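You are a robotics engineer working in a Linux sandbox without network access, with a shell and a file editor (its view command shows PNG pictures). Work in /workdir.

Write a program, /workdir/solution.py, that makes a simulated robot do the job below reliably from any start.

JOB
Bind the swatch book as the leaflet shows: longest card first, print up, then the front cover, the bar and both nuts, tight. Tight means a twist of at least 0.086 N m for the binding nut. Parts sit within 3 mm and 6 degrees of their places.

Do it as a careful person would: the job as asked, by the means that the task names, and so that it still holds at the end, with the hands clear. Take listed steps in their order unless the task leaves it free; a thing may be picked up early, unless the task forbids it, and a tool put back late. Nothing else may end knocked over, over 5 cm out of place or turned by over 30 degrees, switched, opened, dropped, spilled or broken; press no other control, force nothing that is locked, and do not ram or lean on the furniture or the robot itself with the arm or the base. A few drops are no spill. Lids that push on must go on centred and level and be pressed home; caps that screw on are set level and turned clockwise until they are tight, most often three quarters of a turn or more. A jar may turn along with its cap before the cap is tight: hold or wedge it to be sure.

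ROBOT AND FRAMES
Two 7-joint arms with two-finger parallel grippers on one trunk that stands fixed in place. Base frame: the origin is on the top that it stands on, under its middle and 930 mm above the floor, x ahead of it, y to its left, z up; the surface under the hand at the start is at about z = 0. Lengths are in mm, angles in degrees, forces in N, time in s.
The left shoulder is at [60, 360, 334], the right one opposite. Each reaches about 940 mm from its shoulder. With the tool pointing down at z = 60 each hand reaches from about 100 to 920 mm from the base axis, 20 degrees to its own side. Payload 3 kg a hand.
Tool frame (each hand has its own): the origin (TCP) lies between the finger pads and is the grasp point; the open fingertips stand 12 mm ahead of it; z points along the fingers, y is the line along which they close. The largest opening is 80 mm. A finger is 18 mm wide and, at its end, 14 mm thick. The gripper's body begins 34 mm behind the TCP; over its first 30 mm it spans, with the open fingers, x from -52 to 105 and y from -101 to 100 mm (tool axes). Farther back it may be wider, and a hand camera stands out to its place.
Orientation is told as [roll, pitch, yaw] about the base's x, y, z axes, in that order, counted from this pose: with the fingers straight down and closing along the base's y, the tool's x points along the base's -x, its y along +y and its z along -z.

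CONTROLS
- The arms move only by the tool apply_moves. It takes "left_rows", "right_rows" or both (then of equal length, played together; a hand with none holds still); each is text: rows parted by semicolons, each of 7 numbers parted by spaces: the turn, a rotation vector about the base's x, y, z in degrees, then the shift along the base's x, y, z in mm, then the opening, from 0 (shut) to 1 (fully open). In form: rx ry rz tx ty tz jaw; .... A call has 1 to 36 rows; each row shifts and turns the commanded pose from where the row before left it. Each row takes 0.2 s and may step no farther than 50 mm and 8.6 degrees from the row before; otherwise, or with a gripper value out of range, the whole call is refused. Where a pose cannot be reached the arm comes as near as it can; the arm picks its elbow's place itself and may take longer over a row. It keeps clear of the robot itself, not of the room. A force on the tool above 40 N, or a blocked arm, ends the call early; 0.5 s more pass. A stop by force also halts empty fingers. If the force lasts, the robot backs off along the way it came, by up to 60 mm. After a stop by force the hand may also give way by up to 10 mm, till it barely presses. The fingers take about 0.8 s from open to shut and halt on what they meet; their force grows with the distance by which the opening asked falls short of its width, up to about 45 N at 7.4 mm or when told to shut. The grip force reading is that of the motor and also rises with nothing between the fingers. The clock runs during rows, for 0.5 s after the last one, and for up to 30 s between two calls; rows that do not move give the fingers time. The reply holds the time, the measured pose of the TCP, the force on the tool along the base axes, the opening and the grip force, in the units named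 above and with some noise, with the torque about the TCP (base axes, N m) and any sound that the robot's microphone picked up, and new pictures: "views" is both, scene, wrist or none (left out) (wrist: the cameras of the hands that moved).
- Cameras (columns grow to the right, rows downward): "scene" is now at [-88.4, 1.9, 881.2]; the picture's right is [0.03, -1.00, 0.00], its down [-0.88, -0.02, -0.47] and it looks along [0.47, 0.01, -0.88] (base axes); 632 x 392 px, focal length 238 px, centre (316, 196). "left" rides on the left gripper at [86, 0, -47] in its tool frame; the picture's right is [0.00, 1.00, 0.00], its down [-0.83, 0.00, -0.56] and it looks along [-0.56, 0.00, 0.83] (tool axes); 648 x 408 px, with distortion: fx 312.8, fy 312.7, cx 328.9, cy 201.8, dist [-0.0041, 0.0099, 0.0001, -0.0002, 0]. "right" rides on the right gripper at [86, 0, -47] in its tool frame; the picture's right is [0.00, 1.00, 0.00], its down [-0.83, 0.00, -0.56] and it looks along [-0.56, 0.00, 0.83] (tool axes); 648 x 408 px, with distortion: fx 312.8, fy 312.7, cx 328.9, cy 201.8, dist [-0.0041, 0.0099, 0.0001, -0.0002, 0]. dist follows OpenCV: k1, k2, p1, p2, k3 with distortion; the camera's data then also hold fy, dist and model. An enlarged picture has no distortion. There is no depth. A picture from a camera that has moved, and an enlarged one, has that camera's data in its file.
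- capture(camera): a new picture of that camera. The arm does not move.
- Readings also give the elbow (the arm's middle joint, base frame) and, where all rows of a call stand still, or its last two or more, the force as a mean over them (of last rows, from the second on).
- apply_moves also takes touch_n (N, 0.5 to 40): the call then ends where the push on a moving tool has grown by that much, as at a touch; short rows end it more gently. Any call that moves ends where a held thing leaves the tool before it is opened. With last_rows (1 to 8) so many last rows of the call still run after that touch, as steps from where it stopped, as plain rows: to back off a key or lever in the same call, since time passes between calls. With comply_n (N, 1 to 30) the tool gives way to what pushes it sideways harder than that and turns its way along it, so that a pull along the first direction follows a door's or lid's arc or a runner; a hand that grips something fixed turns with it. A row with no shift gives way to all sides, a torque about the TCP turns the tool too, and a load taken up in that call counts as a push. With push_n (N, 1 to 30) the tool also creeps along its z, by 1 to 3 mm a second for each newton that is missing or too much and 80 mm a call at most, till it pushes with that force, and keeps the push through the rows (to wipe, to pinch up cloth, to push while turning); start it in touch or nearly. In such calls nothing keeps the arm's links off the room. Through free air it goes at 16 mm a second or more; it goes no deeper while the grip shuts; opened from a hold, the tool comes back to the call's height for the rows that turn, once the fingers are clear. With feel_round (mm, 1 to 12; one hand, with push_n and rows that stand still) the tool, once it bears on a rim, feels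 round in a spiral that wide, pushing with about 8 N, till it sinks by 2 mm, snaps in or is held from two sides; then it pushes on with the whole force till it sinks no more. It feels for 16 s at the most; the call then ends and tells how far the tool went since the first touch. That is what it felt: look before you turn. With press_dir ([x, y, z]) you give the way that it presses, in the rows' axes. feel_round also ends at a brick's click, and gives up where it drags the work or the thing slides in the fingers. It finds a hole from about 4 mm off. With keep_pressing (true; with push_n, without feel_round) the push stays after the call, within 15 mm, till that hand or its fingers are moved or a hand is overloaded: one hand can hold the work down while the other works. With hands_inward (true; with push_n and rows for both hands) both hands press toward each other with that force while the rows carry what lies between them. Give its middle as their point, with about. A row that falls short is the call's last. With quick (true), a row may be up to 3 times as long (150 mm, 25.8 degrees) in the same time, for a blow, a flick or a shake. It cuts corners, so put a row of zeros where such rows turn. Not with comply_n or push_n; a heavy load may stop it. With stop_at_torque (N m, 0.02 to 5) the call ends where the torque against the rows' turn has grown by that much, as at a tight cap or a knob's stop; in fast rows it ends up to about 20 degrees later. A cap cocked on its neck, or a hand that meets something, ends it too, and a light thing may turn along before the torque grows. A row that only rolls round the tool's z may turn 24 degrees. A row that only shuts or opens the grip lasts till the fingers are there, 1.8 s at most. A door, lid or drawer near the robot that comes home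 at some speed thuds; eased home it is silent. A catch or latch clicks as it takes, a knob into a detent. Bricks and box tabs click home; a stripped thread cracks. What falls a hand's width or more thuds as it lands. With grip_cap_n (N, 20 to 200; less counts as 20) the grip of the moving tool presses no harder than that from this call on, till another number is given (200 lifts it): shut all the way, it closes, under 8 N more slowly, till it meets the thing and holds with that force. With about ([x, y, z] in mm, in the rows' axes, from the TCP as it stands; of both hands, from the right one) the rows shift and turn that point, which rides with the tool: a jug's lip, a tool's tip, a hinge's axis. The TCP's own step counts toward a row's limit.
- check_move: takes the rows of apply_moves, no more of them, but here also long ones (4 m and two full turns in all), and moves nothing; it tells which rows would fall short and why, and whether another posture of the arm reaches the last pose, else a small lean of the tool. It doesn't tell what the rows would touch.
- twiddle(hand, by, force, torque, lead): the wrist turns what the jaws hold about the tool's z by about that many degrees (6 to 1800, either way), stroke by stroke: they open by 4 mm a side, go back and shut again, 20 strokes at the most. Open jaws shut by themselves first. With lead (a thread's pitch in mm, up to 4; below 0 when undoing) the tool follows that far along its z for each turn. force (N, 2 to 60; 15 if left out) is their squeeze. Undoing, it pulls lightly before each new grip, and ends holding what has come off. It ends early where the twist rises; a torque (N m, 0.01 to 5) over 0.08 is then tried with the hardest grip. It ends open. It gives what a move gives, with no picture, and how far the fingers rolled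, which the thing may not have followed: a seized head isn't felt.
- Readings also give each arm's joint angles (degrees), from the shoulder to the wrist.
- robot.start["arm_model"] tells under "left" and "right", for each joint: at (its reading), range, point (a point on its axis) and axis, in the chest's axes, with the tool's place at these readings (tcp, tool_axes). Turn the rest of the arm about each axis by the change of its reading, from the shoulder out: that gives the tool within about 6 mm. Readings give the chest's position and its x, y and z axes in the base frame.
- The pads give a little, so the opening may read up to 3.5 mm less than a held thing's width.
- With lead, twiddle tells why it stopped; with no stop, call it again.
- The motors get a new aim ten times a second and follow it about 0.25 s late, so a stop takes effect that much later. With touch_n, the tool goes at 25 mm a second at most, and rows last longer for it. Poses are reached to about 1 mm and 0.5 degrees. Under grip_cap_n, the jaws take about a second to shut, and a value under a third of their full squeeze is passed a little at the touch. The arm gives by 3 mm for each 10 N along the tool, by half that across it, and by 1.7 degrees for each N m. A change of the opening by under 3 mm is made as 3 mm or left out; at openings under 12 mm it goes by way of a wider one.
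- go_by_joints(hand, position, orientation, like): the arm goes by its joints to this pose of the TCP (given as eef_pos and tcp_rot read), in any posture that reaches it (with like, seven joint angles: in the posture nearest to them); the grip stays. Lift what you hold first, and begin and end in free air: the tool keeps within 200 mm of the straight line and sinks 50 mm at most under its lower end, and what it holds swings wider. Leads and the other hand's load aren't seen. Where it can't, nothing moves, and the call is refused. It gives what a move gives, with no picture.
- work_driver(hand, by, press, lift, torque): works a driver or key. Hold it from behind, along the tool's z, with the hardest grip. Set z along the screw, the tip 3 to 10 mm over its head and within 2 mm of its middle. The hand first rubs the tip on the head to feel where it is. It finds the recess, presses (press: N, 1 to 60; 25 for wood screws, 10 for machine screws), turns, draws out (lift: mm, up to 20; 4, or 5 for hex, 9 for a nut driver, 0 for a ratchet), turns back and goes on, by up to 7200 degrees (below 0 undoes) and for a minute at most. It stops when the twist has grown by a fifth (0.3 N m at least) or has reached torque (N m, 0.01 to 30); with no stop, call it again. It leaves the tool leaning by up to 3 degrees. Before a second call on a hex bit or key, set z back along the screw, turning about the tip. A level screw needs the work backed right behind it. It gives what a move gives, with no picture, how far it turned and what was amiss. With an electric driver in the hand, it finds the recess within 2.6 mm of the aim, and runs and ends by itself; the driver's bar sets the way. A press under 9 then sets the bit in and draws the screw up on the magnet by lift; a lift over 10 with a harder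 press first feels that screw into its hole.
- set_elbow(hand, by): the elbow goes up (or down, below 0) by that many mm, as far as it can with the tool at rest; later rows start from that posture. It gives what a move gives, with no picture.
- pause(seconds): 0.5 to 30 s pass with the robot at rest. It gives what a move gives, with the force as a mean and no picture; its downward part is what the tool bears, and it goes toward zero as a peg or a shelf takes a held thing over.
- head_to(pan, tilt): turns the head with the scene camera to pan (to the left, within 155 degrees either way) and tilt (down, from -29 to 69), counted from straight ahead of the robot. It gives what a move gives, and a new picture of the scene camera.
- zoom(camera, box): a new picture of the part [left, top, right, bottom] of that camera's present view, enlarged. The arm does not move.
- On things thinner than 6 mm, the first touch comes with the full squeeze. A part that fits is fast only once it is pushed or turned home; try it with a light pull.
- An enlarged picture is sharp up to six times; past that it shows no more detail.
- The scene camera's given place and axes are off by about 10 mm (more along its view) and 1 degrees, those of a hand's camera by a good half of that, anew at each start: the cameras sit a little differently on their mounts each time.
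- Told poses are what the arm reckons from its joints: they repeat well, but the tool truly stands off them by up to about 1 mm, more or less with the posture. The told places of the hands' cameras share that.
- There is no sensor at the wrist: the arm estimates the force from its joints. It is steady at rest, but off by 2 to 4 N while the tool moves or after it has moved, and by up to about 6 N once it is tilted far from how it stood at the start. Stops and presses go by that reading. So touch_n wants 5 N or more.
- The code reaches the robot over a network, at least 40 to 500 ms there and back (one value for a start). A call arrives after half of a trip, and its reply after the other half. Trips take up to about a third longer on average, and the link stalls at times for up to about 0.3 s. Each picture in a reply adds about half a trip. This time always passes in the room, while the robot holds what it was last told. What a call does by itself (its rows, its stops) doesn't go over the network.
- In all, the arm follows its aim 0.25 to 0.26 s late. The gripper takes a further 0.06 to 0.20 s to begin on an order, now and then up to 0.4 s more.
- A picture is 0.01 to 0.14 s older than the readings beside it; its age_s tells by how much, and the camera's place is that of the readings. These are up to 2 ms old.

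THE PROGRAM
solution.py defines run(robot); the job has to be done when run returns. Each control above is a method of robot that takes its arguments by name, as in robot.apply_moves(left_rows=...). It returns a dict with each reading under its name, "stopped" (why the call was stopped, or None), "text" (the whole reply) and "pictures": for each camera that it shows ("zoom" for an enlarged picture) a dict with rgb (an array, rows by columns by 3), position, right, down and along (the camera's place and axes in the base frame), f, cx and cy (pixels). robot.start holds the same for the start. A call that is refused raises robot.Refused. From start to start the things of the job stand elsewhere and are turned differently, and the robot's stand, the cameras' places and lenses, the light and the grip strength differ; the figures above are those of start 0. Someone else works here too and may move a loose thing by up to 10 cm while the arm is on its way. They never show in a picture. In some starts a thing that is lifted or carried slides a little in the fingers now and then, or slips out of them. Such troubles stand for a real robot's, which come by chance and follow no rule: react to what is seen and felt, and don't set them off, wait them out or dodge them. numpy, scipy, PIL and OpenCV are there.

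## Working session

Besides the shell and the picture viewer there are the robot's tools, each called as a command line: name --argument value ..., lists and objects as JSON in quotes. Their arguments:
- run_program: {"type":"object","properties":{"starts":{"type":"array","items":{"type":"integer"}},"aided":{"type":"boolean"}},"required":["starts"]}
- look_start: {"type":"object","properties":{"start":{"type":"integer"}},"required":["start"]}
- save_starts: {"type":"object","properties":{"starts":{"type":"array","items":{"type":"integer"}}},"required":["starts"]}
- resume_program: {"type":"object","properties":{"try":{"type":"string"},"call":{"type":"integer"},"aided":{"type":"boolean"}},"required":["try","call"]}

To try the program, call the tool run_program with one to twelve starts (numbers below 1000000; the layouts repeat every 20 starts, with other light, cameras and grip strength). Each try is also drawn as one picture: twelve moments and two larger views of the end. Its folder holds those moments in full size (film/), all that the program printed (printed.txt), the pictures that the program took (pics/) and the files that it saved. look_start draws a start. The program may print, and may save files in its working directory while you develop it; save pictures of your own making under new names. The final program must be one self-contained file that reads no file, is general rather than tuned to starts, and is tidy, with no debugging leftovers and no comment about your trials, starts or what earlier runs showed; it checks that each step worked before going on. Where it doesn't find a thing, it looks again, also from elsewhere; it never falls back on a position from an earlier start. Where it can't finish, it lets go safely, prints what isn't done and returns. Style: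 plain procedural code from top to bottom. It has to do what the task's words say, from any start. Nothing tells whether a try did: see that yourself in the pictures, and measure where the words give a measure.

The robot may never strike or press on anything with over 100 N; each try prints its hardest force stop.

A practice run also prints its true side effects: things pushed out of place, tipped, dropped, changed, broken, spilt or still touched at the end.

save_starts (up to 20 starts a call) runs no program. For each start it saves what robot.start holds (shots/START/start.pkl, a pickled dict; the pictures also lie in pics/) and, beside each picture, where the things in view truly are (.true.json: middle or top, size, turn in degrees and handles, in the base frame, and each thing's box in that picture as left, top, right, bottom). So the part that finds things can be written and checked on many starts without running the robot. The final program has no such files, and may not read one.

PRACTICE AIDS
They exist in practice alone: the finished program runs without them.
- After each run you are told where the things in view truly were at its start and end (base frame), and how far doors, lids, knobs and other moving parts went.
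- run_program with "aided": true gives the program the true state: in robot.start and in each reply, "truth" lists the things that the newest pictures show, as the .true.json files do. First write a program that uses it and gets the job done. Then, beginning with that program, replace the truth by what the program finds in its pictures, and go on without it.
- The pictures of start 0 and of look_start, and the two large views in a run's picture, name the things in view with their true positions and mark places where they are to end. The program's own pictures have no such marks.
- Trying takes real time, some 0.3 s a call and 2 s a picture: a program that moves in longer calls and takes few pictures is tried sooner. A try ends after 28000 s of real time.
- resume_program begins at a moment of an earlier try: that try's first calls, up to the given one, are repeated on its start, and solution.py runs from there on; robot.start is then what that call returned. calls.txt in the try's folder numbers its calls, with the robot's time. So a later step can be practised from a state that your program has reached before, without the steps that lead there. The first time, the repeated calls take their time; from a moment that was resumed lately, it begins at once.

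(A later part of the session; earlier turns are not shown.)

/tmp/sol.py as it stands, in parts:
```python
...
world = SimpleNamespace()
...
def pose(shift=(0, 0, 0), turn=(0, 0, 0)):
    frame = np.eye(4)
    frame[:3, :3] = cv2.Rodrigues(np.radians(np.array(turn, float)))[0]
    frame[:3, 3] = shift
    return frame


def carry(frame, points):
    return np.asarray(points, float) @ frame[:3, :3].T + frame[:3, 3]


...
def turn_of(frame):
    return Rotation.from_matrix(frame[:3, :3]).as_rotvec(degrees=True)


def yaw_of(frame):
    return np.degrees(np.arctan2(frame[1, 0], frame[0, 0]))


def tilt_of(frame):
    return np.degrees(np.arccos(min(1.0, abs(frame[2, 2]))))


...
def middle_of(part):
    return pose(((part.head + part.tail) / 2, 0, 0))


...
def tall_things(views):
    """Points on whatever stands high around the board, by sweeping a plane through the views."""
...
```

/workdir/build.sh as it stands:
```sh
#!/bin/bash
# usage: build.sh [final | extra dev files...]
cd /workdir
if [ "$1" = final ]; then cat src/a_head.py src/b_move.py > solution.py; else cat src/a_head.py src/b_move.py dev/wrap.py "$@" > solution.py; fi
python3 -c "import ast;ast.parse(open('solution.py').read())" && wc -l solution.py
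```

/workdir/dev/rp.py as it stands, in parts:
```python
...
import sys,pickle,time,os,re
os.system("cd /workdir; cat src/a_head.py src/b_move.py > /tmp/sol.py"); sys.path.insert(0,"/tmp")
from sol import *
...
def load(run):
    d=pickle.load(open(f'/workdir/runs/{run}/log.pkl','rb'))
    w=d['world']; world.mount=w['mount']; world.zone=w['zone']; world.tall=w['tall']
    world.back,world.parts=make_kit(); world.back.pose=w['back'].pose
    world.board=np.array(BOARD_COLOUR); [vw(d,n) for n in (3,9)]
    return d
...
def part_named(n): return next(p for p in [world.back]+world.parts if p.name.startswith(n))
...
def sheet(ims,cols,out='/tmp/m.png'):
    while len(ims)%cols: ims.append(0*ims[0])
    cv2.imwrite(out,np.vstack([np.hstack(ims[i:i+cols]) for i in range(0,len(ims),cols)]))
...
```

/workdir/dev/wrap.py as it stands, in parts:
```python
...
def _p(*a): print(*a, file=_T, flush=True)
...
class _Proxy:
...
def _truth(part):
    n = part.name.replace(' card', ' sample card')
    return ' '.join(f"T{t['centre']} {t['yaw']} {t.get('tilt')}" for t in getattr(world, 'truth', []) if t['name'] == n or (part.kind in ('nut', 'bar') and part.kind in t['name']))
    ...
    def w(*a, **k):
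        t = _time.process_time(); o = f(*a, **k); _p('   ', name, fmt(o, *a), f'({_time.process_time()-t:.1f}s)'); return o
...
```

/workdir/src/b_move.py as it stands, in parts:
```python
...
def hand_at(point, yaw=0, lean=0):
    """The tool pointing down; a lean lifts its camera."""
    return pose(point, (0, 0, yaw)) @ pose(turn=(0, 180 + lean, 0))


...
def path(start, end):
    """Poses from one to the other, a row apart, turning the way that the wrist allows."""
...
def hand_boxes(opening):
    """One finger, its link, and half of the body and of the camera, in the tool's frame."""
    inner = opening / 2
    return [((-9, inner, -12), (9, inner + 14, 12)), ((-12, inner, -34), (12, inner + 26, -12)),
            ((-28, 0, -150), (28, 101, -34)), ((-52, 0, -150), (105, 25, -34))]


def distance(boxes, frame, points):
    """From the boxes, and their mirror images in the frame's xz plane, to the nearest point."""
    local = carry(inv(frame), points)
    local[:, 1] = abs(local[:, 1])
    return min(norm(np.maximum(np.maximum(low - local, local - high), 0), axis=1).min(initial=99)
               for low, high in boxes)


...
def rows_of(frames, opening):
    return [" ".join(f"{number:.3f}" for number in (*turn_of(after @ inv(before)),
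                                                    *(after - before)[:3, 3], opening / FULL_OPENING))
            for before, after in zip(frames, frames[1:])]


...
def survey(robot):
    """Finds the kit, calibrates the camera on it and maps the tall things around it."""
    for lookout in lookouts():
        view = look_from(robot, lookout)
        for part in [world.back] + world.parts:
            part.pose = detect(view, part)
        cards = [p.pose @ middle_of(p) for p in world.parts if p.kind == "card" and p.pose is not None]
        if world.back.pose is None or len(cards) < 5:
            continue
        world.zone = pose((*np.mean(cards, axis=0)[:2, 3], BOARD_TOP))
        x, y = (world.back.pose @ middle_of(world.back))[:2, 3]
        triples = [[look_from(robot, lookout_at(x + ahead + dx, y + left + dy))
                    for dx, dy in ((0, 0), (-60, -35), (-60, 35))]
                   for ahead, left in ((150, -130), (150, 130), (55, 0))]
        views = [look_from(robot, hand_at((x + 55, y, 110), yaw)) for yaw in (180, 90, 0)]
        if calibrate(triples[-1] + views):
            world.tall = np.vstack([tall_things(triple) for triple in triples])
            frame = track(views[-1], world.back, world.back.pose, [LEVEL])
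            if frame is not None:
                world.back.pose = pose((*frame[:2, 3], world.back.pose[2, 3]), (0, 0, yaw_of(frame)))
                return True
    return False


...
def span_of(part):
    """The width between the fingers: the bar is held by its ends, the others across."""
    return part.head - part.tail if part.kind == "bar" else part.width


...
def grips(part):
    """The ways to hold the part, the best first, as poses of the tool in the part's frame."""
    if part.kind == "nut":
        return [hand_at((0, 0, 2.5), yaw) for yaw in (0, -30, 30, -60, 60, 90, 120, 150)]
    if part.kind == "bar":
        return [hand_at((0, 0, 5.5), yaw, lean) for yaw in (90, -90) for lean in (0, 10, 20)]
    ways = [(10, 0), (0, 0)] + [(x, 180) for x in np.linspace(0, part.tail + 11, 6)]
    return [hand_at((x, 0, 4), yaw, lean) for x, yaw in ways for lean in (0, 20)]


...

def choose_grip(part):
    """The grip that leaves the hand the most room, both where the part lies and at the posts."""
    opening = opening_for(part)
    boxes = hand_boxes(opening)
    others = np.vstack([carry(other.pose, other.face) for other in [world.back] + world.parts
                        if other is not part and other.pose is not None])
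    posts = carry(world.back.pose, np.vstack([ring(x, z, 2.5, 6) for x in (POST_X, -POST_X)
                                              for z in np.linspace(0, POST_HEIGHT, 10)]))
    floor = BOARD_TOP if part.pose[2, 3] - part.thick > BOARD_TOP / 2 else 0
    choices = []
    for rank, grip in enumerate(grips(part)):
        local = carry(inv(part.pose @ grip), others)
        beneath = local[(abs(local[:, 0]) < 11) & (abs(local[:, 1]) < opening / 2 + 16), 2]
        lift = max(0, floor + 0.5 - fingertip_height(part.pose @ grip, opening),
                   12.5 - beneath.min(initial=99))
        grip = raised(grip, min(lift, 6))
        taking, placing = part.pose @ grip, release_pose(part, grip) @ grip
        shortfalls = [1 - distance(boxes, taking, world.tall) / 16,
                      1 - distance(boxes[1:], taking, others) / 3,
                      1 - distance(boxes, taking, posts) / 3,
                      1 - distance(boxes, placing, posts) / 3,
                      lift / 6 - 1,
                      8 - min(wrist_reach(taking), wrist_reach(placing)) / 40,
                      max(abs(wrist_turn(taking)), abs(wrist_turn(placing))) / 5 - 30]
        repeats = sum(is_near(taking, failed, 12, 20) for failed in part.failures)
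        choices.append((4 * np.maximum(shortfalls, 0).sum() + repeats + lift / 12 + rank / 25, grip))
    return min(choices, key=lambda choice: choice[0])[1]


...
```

run_program --starts '[45,48,52,18]' --aided true

```text
start 45: the program ran to its end; ended at 46 s after 27 calls; force stops 0; side effects: none; picture: runs/018_start45/film.png
truly, at the start (base frame, mm): back cover middle [325.0, -45.0, 34.0], turned -90.0 degrees; red sample card middle [435.0, -157.0, 21.0], turned -90.0 degrees; blue sample card middle [310.0, 145.0, 21.0], turned -90.0 degrees; green sample card middle [305.0, -235.0, 21.0], turned -90.0 degrees; white sample card middle [450.0, 67.0, 21.0], turned -90.0 degrees; purple sample card middle [295.0, 67.0, 21.0], turned -90.0 degrees; orange sample card middle [460.0, -235.0, 21.0], turned -90.0 degrees; yellow sample card middle [465.0, 145.0, 21.0], turned -90.0 degrees; front cover middle [280.0, -157.0, 21.0], turned -90.0 degrees; binding bar middle [450.0, -45.0, 15.0], turned 0.0 degrees; binding nut middle [505.0, -1.0, 17.0], turned 113.0 degrees; binding nut middle [505.0, -73.0, 17.0], turned -90.0 degrees; swatch book leaflet middle [669.0, -45.0, 133.0], turned -92.0 degrees; sponge middle [510.0, -360.0, 16.0]; outsize tag pack middle [390.0, -350.0, 18.0], turned 174.0 degrees; printed sheet middle [555.0, 459.0, 113.0], its own corners [[751.0, 266.0, 113.0], [658.0, 714.0, 113.0], [359.0, 652.0, 113.0], [452.0, 204.0, 113.0]], 100% lying open
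truly, at the end (base frame, mm): back cover middle [325.0, -45.0, 34.0], turned -90.0 degrees; red sample card middle [435.0, -157.0, 21.0], turned -90.0 degrees; blue sample card middle [310.0, 145.0, 21.0], turned -90.0 degrees; green sample card middle [305.0, -235.0, 21.0], turned -90.0 degrees; white sample card middle [450.0, 67.0, 21.0], turned -90.0 degrees; purple sample card middle [295.0, 67.0, 21.0], turned -90.0 degrees; orange sample card middle [460.0, -235.0, 21.0], turned -90.0 degrees; yellow sample card middle [465.0, 145.0, 21.0], turned -90.0 degrees; front cover middle [280.0, -157.0, 21.0], turned -90.0 degrees; binding bar middle [450.0, -45.0, 15.0], turned 0.0 degrees; binding nut middle [505.0, -1.0, 17.0], turned 113.0 degrees; binding nut middle [505.0, -73.0, 17.0], turned -90.0 degrees; beige work board middle [375.0, -45.0, 10.0], turned -90.0 degrees; swatch book leaflet middle [669.0, -45.0, 133.0], turned -92.0 degrees; printed sheet middle [555.0, 489.0, 118.0], its own corners [[750.0, 295.0, 118.0], [659.0, 743.0, 118.0], [360.0, 682.0, 118.0], [451.0, 234.0, 118.0]], 100% lying open; printed sheet middle [555.0, 485.0, 118.0], its own corners [[748.0, 290.0, 118.0], [661.0, 739.0, 118.0], [362.0, 681.0, 118.0], [449.0, 232.0, 118.0]], 100% lying open
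calls 27 time 45.8

start 48: the program ran to its end; ended at 55 s after 27 calls; force stops 0; side effects: none; picture: runs/018_start48/film.png
truly, at the start (base frame, mm): back cover middle [325.0, 5.0, 34.0], turned -90.0 degrees; red sample card middle [435.0, -107.0, 21.0], turned -90.0 degrees; blue sample card middle [310.0, 195.0, 21.0], turned -90.0 degrees; green sample card middle [305.0, -185.0, 21.0], turned -90.0 degrees; white sample card middle [450.0, 117.0, 21.0], turned -90.0 degrees; purple sample card middle [295.0, 117.0, 21.0], turned -90.0 degrees; orange sample card middle [460.0, -185.0, 21.0], turned -90.0 degrees; yellow sample card middle [465.0, 195.0, 21.0], turned -90.0 degrees; front cover middle [280.0, -107.0, 21.0], turned -90.0 degrees; binding bar middle [450.0, 5.0, 15.0], turned 0.0 degrees; binding nut middle [505.0, 33.0, 17.0], turned -90.0 degrees; binding nut middle [493.0, -42.0, 17.0], turned -105.0 degrees; job card middle [670.0, -320.0, 0.0], its own corners [[708.0, -384.0, 0.0], [708.0, -256.0, 0.0], [632.0, -256.0, 0.0], [632.0, -384.0, 0.0]], 100% lying open; sponge middle [510.0, -310.0, 16.0]; printed sheet middle [555.0, 509.0, 113.0], its own corners [[751.0, 316.0, 113.0], [658.0, 764.0, 113.0], [359.0, 702.0, 113.0], [452.0, 254.0, 113.0]], 100% lying open; printed sheet middle [555.0, 512.0, 114.0], its own corners [[749.0, 318.0, 114.0], [660.0, 766.0, 114.0], [361.0, 707.0, 114.0], [450.0, 259.0, 114.0]], 100% lying open
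truly, at the end (base frame, mm): back cover middle [325.0, 5.0, 34.0], turned -90.0 degrees; red sample card middle [435.0, -107.0, 21.0], turned -90.0 degrees; blue sample card middle [310.0, 195.0, 21.0], turned -90.0 degrees; green sample card middle [305.0, -185.0, 21.0], turned -90.0 degrees; white sample card middle [450.0, 117.0, 21.0], turned -90.0 degrees; purple sample card middle [295.0, 117.0, 21.0], turned -90.0 degrees; orange sample card middle [460.0, -185.0, 21.0], turned -90.0 degrees; yellow sample card middle [465.0, 195.0, 21.0], turned -90.0 degrees; front cover middle [280.0, -107.0, 21.0], turned -90.0 degrees; binding bar middle [450.0, 5.0, 15.0], turned 0.0 degrees; binding nut middle [505.0, 33.0, 17.0], turned -90.0 degrees; binding nut middle [493.0, -42.0, 17.0], turned -105.0 degrees; beige work board middle [375.0, 5.0, 10.0], turned -90.0 degrees; swatch book leaflet middle [670.0, 0.0, 133.0], turned -90.0 degrees; printed sheet middle [555.0, 539.0, 118.0], its own corners [[750.0, 345.0, 118.0], [659.0, 793.0, 118.0], [360.0, 732.0, 118.0], [451.0, 284.0, 118.0]], 100% lying open; printed sheet middle [555.0, 535.0, 118.0], its own corners [[748.0, 340.0, 118.0], [661.0, 789.0, 118.0], [362.0, 731.0, 118.0], [449.0, 282.0, 118.0]], 100% lying open
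calls 27 time 54.7

start 52: the program ran to its end; ended at 49 s after 27 calls; force stops 0; side effects: none; picture: runs/018_start52/film.png
truly, at the start (base frame, mm): back cover middle [325.0, -95.0, 34.0], turned -90.0 degrees; red sample card middle [435.0, -207.0, 21.0], turned -90.0 degrees; blue sample card middle [310.0, 95.0, 21.0], turned -90.0 degrees; green sample card middle [305.0, -285.0, 21.0], turned -90.0 degrees; white sample card middle [450.0, 17.0, 21.0], turned -90.0 degrees; purple sample card middle [295.0, 17.0, 21.0], turned -90.0 degrees; orange sample card middle [460.0, -285.0, 21.0], turned -90.0 degrees; yellow sample card middle [465.0, 95.0, 21.0], turned -90.0 degrees; front cover middle [280.0, -207.0, 21.0], turned -90.0 degrees; binding bar middle [450.0, -95.0, 15.0], turned 0.0 degrees; binding nut middle [505.0, -67.0, 17.0], turned -90.0 degrees; binding nut middle [505.0, -123.0, 17.0], turned -90.0 degrees; sponge middle [510.0, -410.0, 16.0]; outsize tag pack middle [390.0, -400.0, 18.0], turned 174.0 degrees; rubber stamp middle [280.0, -390.0, 39.0], turned -90.0 degrees; swatch book leaflet middle [680.0, -124.0, 133.0], turned -93.0 degrees
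truly, at the end (base frame, mm): back cover middle [325.0, -95.0, 34.0], turned -90.0 degrees; red sample card middle [435.0, -207.0, 21.0], turned -90.0 degrees; blue sample card middle [310.0, 95.0, 21.0], turned -90.0 degrees; green sample card middle [305.0, -285.0, 21.0], turned -90.0 degrees; white sample card middle [450.0, 17.0, 21.0], turned -90.0 degrees; purple sample card middle [295.0, 17.0, 21.0], turned -90.0 degrees; orange sample card middle [460.0, -285.0, 21.0], turned -90.0 degrees; yellow sample card middle [465.0, 95.0, 21.0], turned -90.0 degrees; front cover middle [280.0, -207.0, 21.0], turned -90.0 degrees; binding bar middle [450.0, -95.0, 15.0], turned 0.0 degrees; binding nut middle [505.0, -67.0, 17.0], turned -90.0 degrees; binding nut middle [505.0, -123.0, 17.0], turned -90.0 degrees; beige work board middle [375.0, -95.0, 10.0], turned -90.0 degrees; swatch book leaflet middle [680.0, -124.0, 133.0], turned -93.0 degrees; printed sheet middle [555.0, 439.0, 118.0], its own corners [[750.0, 245.0, 118.0], [659.0, 693.0, 118.0], [360.0, 632.0, 118.0], [451.0, 185.0, 118.0]], 100% lying open; printed sheet middle [555.0, 436.0, 118.0], its own corners [[748.0, 241.0, 118.0], [661.0, 689.0, 118.0], [361.0, 631.0, 118.0], [449.0, 182.0, 118.0]], 100% lying open
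calls 27 time 49.3

start 18: the program ran to its end; ended at 47 s after 27 calls; force stops 0; side effects: none; picture: runs/018_start18/film.png
truly, at the start (base frame, mm): back cover middle [325.0, 105.0, 34.0], turned -90.0 degrees; red sample card middle [435.0, -7.0, 21.0], turned -90.0 degrees; blue sample card middle [310.0, 295.0, 21.0], turned -90.0 degrees; green sample card middle [305.0, -85.0, 21.0], turned -90.0 degrees; white sample card middle [450.0, 217.0, 21.0], turned -90.0 degrees; purple sample card middle [295.0, 217.0, 21.0], turned -90.0 degrees; orange sample card middle [460.0, -85.0, 21.0], turned -90.0 degrees; yellow sample card middle [465.0, 295.0, 21.0], turned -90.0 degrees; front cover middle [280.0, -7.0, 21.0], turned -90.0 degrees; binding bar middle [450.0, 105.0, 15.0], turned 0.0 degrees; binding nut middle [505.0, 133.0, 17.0], turned -90.0 degrees; binding nut middle [492.0, 94.0, 17.0], turned -84.0 degrees; swatch book leaflet middle [688.0, 96.0, 133.0], turned -90.0 degrees; sponge middle [510.0, -210.0, 16.0]; job card middle [670.0, -220.0, 0.0], its own corners [[708.0, -284.0, 0.0], [708.0, -156.0, 0.0], [632.0, -156.0, 0.0], [632.0, -284.0, 0.0]], 100% lying open; beige work board middle [375.0, 105.0, 10.0], turned -90.0 degrees
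truly, at the end (base frame, mm): back cover middle [325.0, 105.0, 34.0], turned -90.0 degrees; red sample card middle [435.0, -7.0, 21.0], turned -90.0 degrees; blue sample card middle [310.0, 295.0, 21.0], turned -90.0 degrees; green sample card middle [305.0, -85.0, 21.0], turned -90.0 degrees; white sample card middle [450.0, 217.0, 21.0], turned -90.0 degrees; purple sample card middle [295.0, 217.0, 21.0], turned -90.0 degrees; orange sample card middle [460.0, -85.0, 21.0], turned -90.0 degrees; yellow sample card middle [465.0, 295.0, 21.0], turned -90.0 degrees; front cover middle [280.0, -7.0, 21.0], turned -90.0 degrees; binding bar middle [450.0, 105.0, 15.0], turned 0.0 degrees; binding nut middle [505.0, 133.0, 17.0], turned -90.0 degrees; binding nut middle [492.0, 94.0, 17.0], turned -84.0 degrees; beige work board middle [375.0, 105.0, 10.0], turned -90.0 degrees; printed sheet middle [555.0, 609.0, 113.0], its own corners [[751.0, 416.0, 113.0], [658.0, 864.0, 113.0], [359.0, 802.0, 113.0], [452.0, 354.0, 113.0]], 100% lying open; printed sheet middle [555.0, 612.0, 114.0], its own corners [[749.0, 418.0, 114.0], [660.0, 866.0, 114.0], [361.0, 807.0, 114.0], [450.0, 359.0, 114.0]], 100% lying open; printed sheet middle [555.0, 616.0, 115.0], its own corners [[750.0, 422.0, 115.0], [659.0, 870.0, 114.0], [360.0, 810.0, 114.0], [451.0, 362.0, 114.0]], 100% lying open
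calls 27 time 46.9
```

```bash
cd /workdir && export OMP_NUM_THREADS=1; cat > dev/maps.py <<'E'
import sys; sys.path.insert(0,'dev')
from rp import *
maps=[]
for run in sys.argv[1:]:
    d=pickle.load(open(f'/workdir/runs/{run}/log.pkl','rb')); w=d['world']; T=w['tall']
    top={}
    for x,y,z in T: top[x,y]=max(z,top.get((x,y),0))
    P=np.array([(x,y,z) for (x,y),z in top.items()])
    x0,y0=(w['back'].pose@middle_of(w['back']))[:2,3]
    m=np.full((420,640,3),255,np.uint8)
    f=lambda x,y:(int(320-(y-y0)*0.6),int(400-(x-x0+175)*0.6))
    for x,y,z in P: cv2.circle(m,f(x,y),2,tuple(int(c) for c in cv2.applyColorMap(np.uint8([[min(255,z*1.5)]]),cv2.COLORMAP_JET)[0,0]),-1)
    cv2.polylines(m,[np.array([f(x+x0-325,y+y0-5) for x,y in ((751,316),(658,764),(359,702),(452,254))])],True,(0,0,0))
    for p in w['parts']:
        if p.pose is not None: cv2.polylines(m,[np.array([f(*carry(p.pose,(x,y,0))[:2]) for x,y in ((p.head,p.width/2),(p.head,-p.width/2),(p.tail,-p.width/2),(p.tail,p.width/2))])],True,(0,130,130))
    cv2.putText(m,run,(3,18),0,.6,(0,0,0),1); maps.append(m); print(run,len(T))
sheet(maps,2)
E
python3 dev/maps.py 018_start45 018_start48 018_start52 018_start18; for s in 45 48 52 18; do grep -h 'choose_grip\|calibrate' runs/018_start$s/trace.txt | sed -E 's/ \(0.*//; s/-0\./0./g; s/ +/ /g; s/choose_grip//' | tr '\n' ';'; echo; done
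```

```text
018_start45 23123
018_start48 23091
018_start52 20336
018_start18 25273
 calibrate True (1.2s);  [10. 0. 4.] [ 0. 0. 0.];  [10. 0. 4.] [ 0. 0. 0.];  [10. 0. 4.] [ 0. 0. 0.];  [10. 0. 4.] [ 0. 0. 0.];  [10. 0. 4.] [ 0. 0. 0.];  [10. 0. 4.] [ 0. 0. 0.];  [-51. 0. 4.] [ 0. 20. 180.];  [10. 0. 4.] [ 0. 20. 0.];  [0. 0. 5.9] [ 0. 10. 90.];  [0. 0. 2.5] [ 0. 0. 0.];  [0. 0. 2.5] [ 0. 0. 0.];
 calibrate True (1.3s);  [10. 0. 4.] [ 0. 0. 0.];  [10. 0. 4.] [ 0. 0. 0.];  [10. 0. 4.] [ 0. 20. 0.];  [10. 0. 4.] [ 0. 0. 0.];  [10. 0. 4.] [ 0. 0. 0.];  [10. 0. 4.] [ 0. 0. 0.];  [10. 0. 4.] [ 0. 0. 0.];  [10. 0. 4.] [ 0. 0. 0.];  [0. 0. 5.9] [ 0. 10. 90.];  [0. 0. 2.5] [ 0. 0. 0.];  [0. 0. 2.5] [ 0. 0. -30.];
 calibrate True (1.3s);  [10. 0. 4.] [ 0. 0. 0.];  [10. 0. 4.] [ 0. 0. 0.];  [10. 0. 4.] [ 0. 20. 0.];  [10. 0. 4.] [ 0. 0. 0.];  [10. 0. 4.] [ 0. 0. 0.];  [10. 0. 4.] [ 0. 0. 0.];  [10. 0. 4.] [ 0. 0. 0.];  [10. 0. 4.] [ 0. 20. 0.];  [0. 0. 5.9] [ 0. 10. 90.];  [0. 0. 2.5] [ 0. 0. 30.];  [0. 0. 2.5] [ 0. 0. -30.];
 calibrate True (1.3s);  [10. 0. 4.] [ 0. 0. 0.];  [10. 0. 4.] [ 0. 0. 0.];  [10. 0. 4.] [ 0. 0. 0.];  [10. 0. 4.] [ 0. 0. 0.];  [10. 0. 4.] [ 0. 0. 0.];  [10. 0. 4.] [ 0. 0. 0.];  [-51. 0. 4.] [ 0. 20. 180.];  [10. 0. 4.] [ 0. 0. 0.];  [0. 0. 5.9] [ 0. 10. 90.];  [0. 0. 8.5] [ 0. 0. 30.];  [0. 0. 2.5] [ 0. 0. 30.];
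```

View /tmp/m.png

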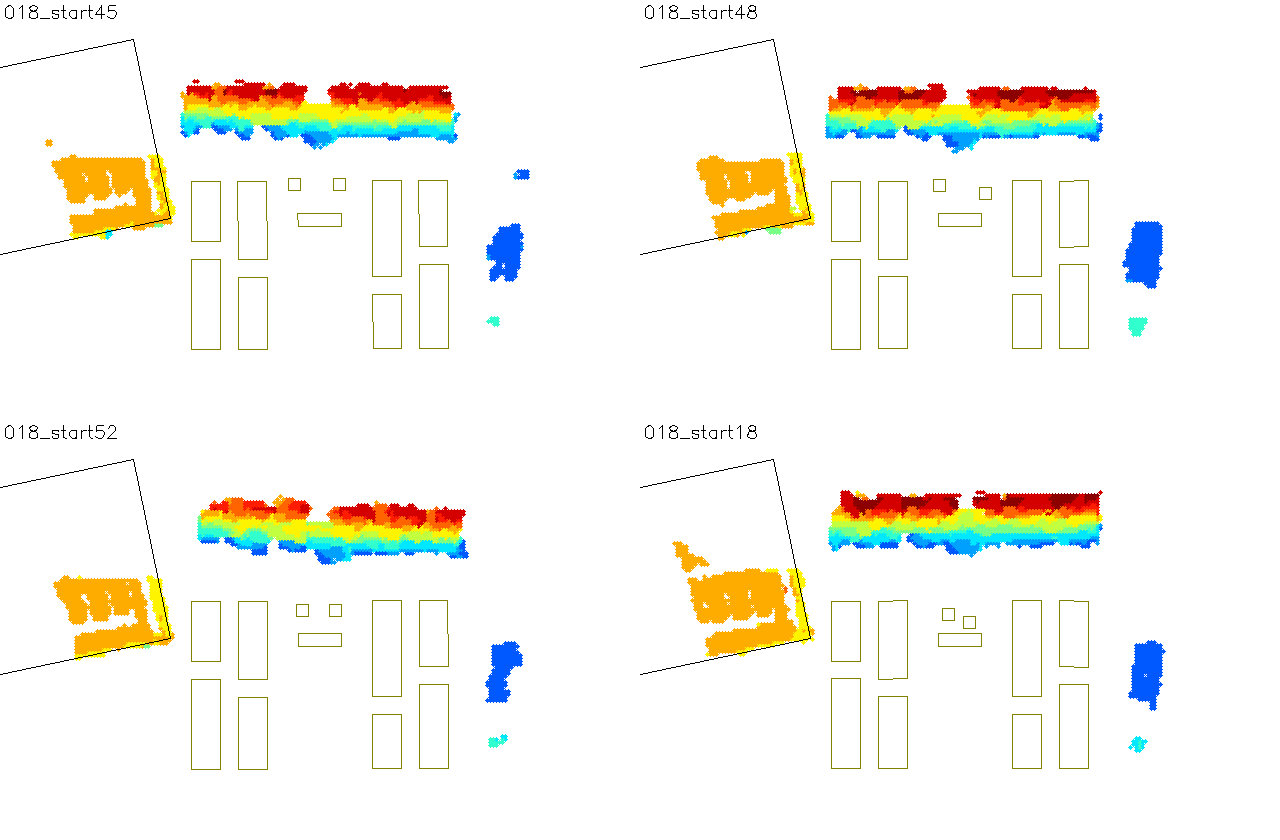

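```bash
cd /workdir && export OMP_NUM_THREADS=1; cat > /tmp/t.py <<'E'
import sys; sys.path.insert(0,'dev')
from rp import *
np.set_printoptions(precision=0,suppress=True,linewidth=200)
for run in ('018_start45','018_start48','018_start52','018_start18'):
    d=pickle.load(open(f'/workdir/runs/{run}/log.pkl','rb')); world.__dict__.update(d['world'])
    for nm in ('yellow','green'):
        p=part_named(nm); b=hand_boxes(60)
        print(run,nm,(p.pose@middle_of(p))[:3,3],np.array([distance(b,p.pose@g,world.tall) for g in grips(p)]))
    p=part_named('yellow')
    print('    lean 20..40:',np.array([distance(b,p.pose@hand_at((-51,0,4),180,l),world.tall) for l in (20,25,30,35,40)]),'yaw0 lean-20:',np.array([distance(b,p.pose@hand_at((x,0,4),0,-20),world.tall) for x in (-31,-41,-51)]))
    g=p.pose@hand_at((-51,0,4),180,20); L=carry(inv(g),world.tall); L[:,1]=abs(L[:,1])
    for lo,hi in b[2:]:
        dd=norm(np.maximum(np.maximum(lo-L,L-hi),0),axis=1); i=dd.argmin(); print('      ',dd[i].round(),world.tall[i]-(0,world.back.pose[1,3]-5,0),L[i])
E
python3 /tmp/t.py
```

```text
018_start45 yellow [463. 146.  22.] [0. 0. 0. 0. 0. 0. 0. 0. 0. 0. 0. 0. 0. 0. 0. 3.]
018_start45 green [ 306. -235.   22.] [15.  1. 22.  8. 22.  6.  7.  0.  0.  0.  0.  0.  0.  0.  0. 14.]
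    lean 20..40: [ 3.  4.  6.  9. 12.] yaw0 lean-20: [0. 0. 3.]
       3.0 [440. 270.  72.] [ 31.  75. -38.]
       29.0 [470. 250.  84.] [ 63.  54. -39.]
018_start48 yellow [465. 195.  22.] [0. 0. 0. 0. 0. 0. 0. 0. 0. 0. 0. 0. 0. 0. 0. 1.]
018_start48 green [ 306. -185.   22.] [12. 12. 12.  9. 12.  6.  6.  0.  0.  0.  0.  0.  0.  0.  0.  0.]
    lean 20..40: [ 1.  4.  8. 10. 11.] yaw0 lean-20: [0. 0. 1.]
       1.0 [440. 285.  72.] [ 29.  90. -38.]
       30.0 [460. 250.  84.] [ 52.  55. -43.]
018_start52 yellow [464.  95.  22.] [0. 0. 0. 0. 0. 0. 0. 0. 0. 0. 0. 0. 0. 0. 0. 2.]
018_start52 green [ 306. -285.   22.] [24. 12. 24. 12. 24.  6.  7.  0.  0.  0.  0.  0.  0.  0.  0. 14.]
    lean 20..40: [ 2.  5.  8. 11. 15.] yaw0 lean-20: [0. 0. 2.]
       2.0 [440. 290.  72.] [ 30.  95. -38.]
       30.0 [460. 250.  84.] [ 52.  55. -43.]
018_start18 yellow [465. 294.  22.] [0. 0. 0. 0. 0. 0. 0. 0. 0. 0. 0. 0. 0. 0. 0. 6.]
018_start18 green [305. -85.  22.] [24. 12. 24. 12. 24. 10.  7.  0.  0.  0.  0.  0.  0.  4.  0.  9.]
    lean 20..40: [ 6.  9. 12. 16. 15.] yaw0 lean-20: [0. 0. 6.]
       6.0 [445. 265.  72.] [ 34.  71. -37.]
       31.0 [450. 250.  72.] [ 38.  56. -35.]
```

```bash
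cd /workdir && export OMP_NUM_THREADS=1; python3 - <<'E'
p='src/b_move.py'; s=open(p).read()
s=s.replace('''    """One finger, its link, and half of the body and of the camera, in the tool's frame."""''','''    """One finger, its link, the body and the camera, in the tool's frame."""''')
s=s.replace("((-28, 0, -150), (28, 101, -34)), ((-52, 0, -150), (105, 25, -34))]","((-28, -101, -150), (28, 101, -34)), ((-52, -25, -150), (105, 25, -34))]")
s=s.replace('''    """From the boxes, and their mirror images in the frame's xz plane, to the nearest point."""
    local = carry(inv(frame), points)
    local[:, 1] = abs(local[:, 1])
    return min(norm(np.maximum(np.maximum(low - local, local - high), 0), axis=1).min(initial=99)
               for low, high in boxes)
''','''    """From the boxes and their mirror images in y to the nearest point; below 0 if it is inside."""
    local = carry(inv(frame), points)
    local[:, 1] = abs(local[:, 1])
    beyond = np.array([np.maximum(low - local, local - high) for low, high in boxes])
    return (norm(np.maximum(beyond, 0), axis=2) + np.minimum(beyond.max(axis=2), 0)).min(initial=99)
''')
s=s.replace("np.linspace(0, part.tail + 11, 6)","np.linspace(0, part.tail + 8, 6)")
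s=s.replace("            world.tall = np.vstack([tall_things(triple) for triple in triples])\n","            world.tall = np.unique(np.vstack([tall_things(triple) for triple in triples]), axis=0)\n")
open(p,'w').write(s)
E
cat > /tmp/t.py <<'E'
import sys; sys.path.insert(0,'dev')
from rp import *
np.set_printoptions(precision=0,suppress=True,linewidth=200)
for run in ('018_start45','018_start48','018_start52','018_start18'):
    d=pickle.load(open(f'/workdir/runs/{run}/log.pkl','rb')); world.__dict__.update(d['world']); world.tall=np.unique(world.tall,axis=0)
    t=time.time(); G=[choose_grip(p) for p in world.parts]
    print(run,len(world.tall),'%.2fs'%((time.time()-t)/11),[(p.name[:3],round(g[0,3]),round(g[2,3]),round(yaw_of(g@pose(turn=(0,180,0)))),round(tilt_of(g))) for p,g in zip(world.parts,G)])
E
python3 /tmp/t.py
cat > dev/drops.py <<'E'
# practice only: lets parts go at random moments, to exercise the recovery; no tightening
_rng = None; _dropped = set(); _P = dict(lift=0.10, carry=0.35, down=0.03)
_thread = thread
def thread(robot, part, held):
    world.cur = part
    return _thread(robot, part, held)
_play = play
def play(robot, frames, **o):
    global _rng
    if _rng is None: _rng = np.random.default_rng(int(abs(robot.start['right_eef_pos'][1]) * 10) + int(robot.start['pictures']['right']['rgb'].sum() % 1000))
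    step = (frames[-1] - frames[0])[:3, 3]
    if world.opening == 0 and norm(step) > 15 and world.cur.name not in _dropped:
        kind = 'carry' if norm(step[:2]) > 15 else 'lift' if step[2] > 0 else 'down'
        if _rng.random() < _P[kind] * (2 if world.cur.kind != 'card' else 1):
            _dropped.add(world.cur.name)
            if len(frames) < 5: frames = [f for a, b in zip(frames, frames[1:]) for f in [pose((a + t * (b - a))[:3, 3]) @ pose(turn=turn_of(a)) for t in (0, .33, .67)]] + [frames[-1]]
            k = _rng.integers(1, len(frames) - 1)
            rows = rows_of(frames[:k + 1], 0) + rows_of(frames[k:k + 3], min(80, span_of(world.cur) + 8))
            _p('DROP', world.cur.name, kind, k, len(frames))
            robot.apply_moves(right_rows=';'.join(rows[-36:]))
            world.reply = robot.apply_moves(right_rows=f'0 0 0 0 0 0 {span_of(world.cur) * 0.6 / 80}', views='wrist')
            _p('DROPPED', _truth(world.cur))
            return False
    return _play(robot, frames, **o)
def tighten(robot, part): return True
E
./build.sh dev/drops.py
```

```text
018_start45 18977 0.11s [('red', 10, 4, 0, 0), ('blu', 10, 4, 0, 0), ('gre', 10, 4, 0, 0), ('whi', 10, 4, 0, 0), ('pur', 10, 4, 0, 0), ('ora', 10, 4, 0, 0), ('yel', -54, 4, 180, 20), ('fro', 10, 4, 0, 20), ('bar', 0, 6, 90, 10), ('out', 0, 2, 0, 0), ('inn', 0, 2, 0, 0)]
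018_start48 18574 0.11s [('red', 10, 4, 0, 0), ('blu', 10, 4, 0, 0), ('gre', 10, 4, 0, 20), ('whi', 10, 4, 0, 0), ('pur', 10, 4, 0, 0), ('ora', 10, 4, 0, 0), ('yel', -54, 4, 180, 20), ('fro', 10, 4, 0, 0), ('bar', 0, 6, 90, 10), ('out', 0, 2, 0, 0), ('inn', 0, 2, -30, 0)]
018_start52 16940 0.08s [('red', 10, 4, 0, 0), ('blu', 10, 4, 0, 0), ('gre', 10, 4, 0, 20), ('whi', 10, 4, 0, 0), ('pur', 10, 4, 0, 0), ('ora', 10, 4, 0, 0), ('yel', -54, 4, 180, 20), ('fro', 10, 4, 0, 20), ('bar', 0, 6, 90, 10), ('out', 0, 2, 30, 0), ('inn', 0, 2, -30, 0)]
018_start18 20586 0.12s [('red', 10, 4, 0, 0), ('blu', 10, 4, 0, 0), ('gre', 10, 4, 0, 0), ('whi', 10, 4, 0, 0), ('pur', 10, 4, 0, 0), ('ora', 10, 4, 0, 0), ('yel', -54, 4, 180, 20), ('fro', 10, 4, 0, 0), ('bar', 0, 6, 90, 10), ('out', 0, 8, 30, 0), ('inn', 0, 2, 30, 0)]
1008 solution.py
```

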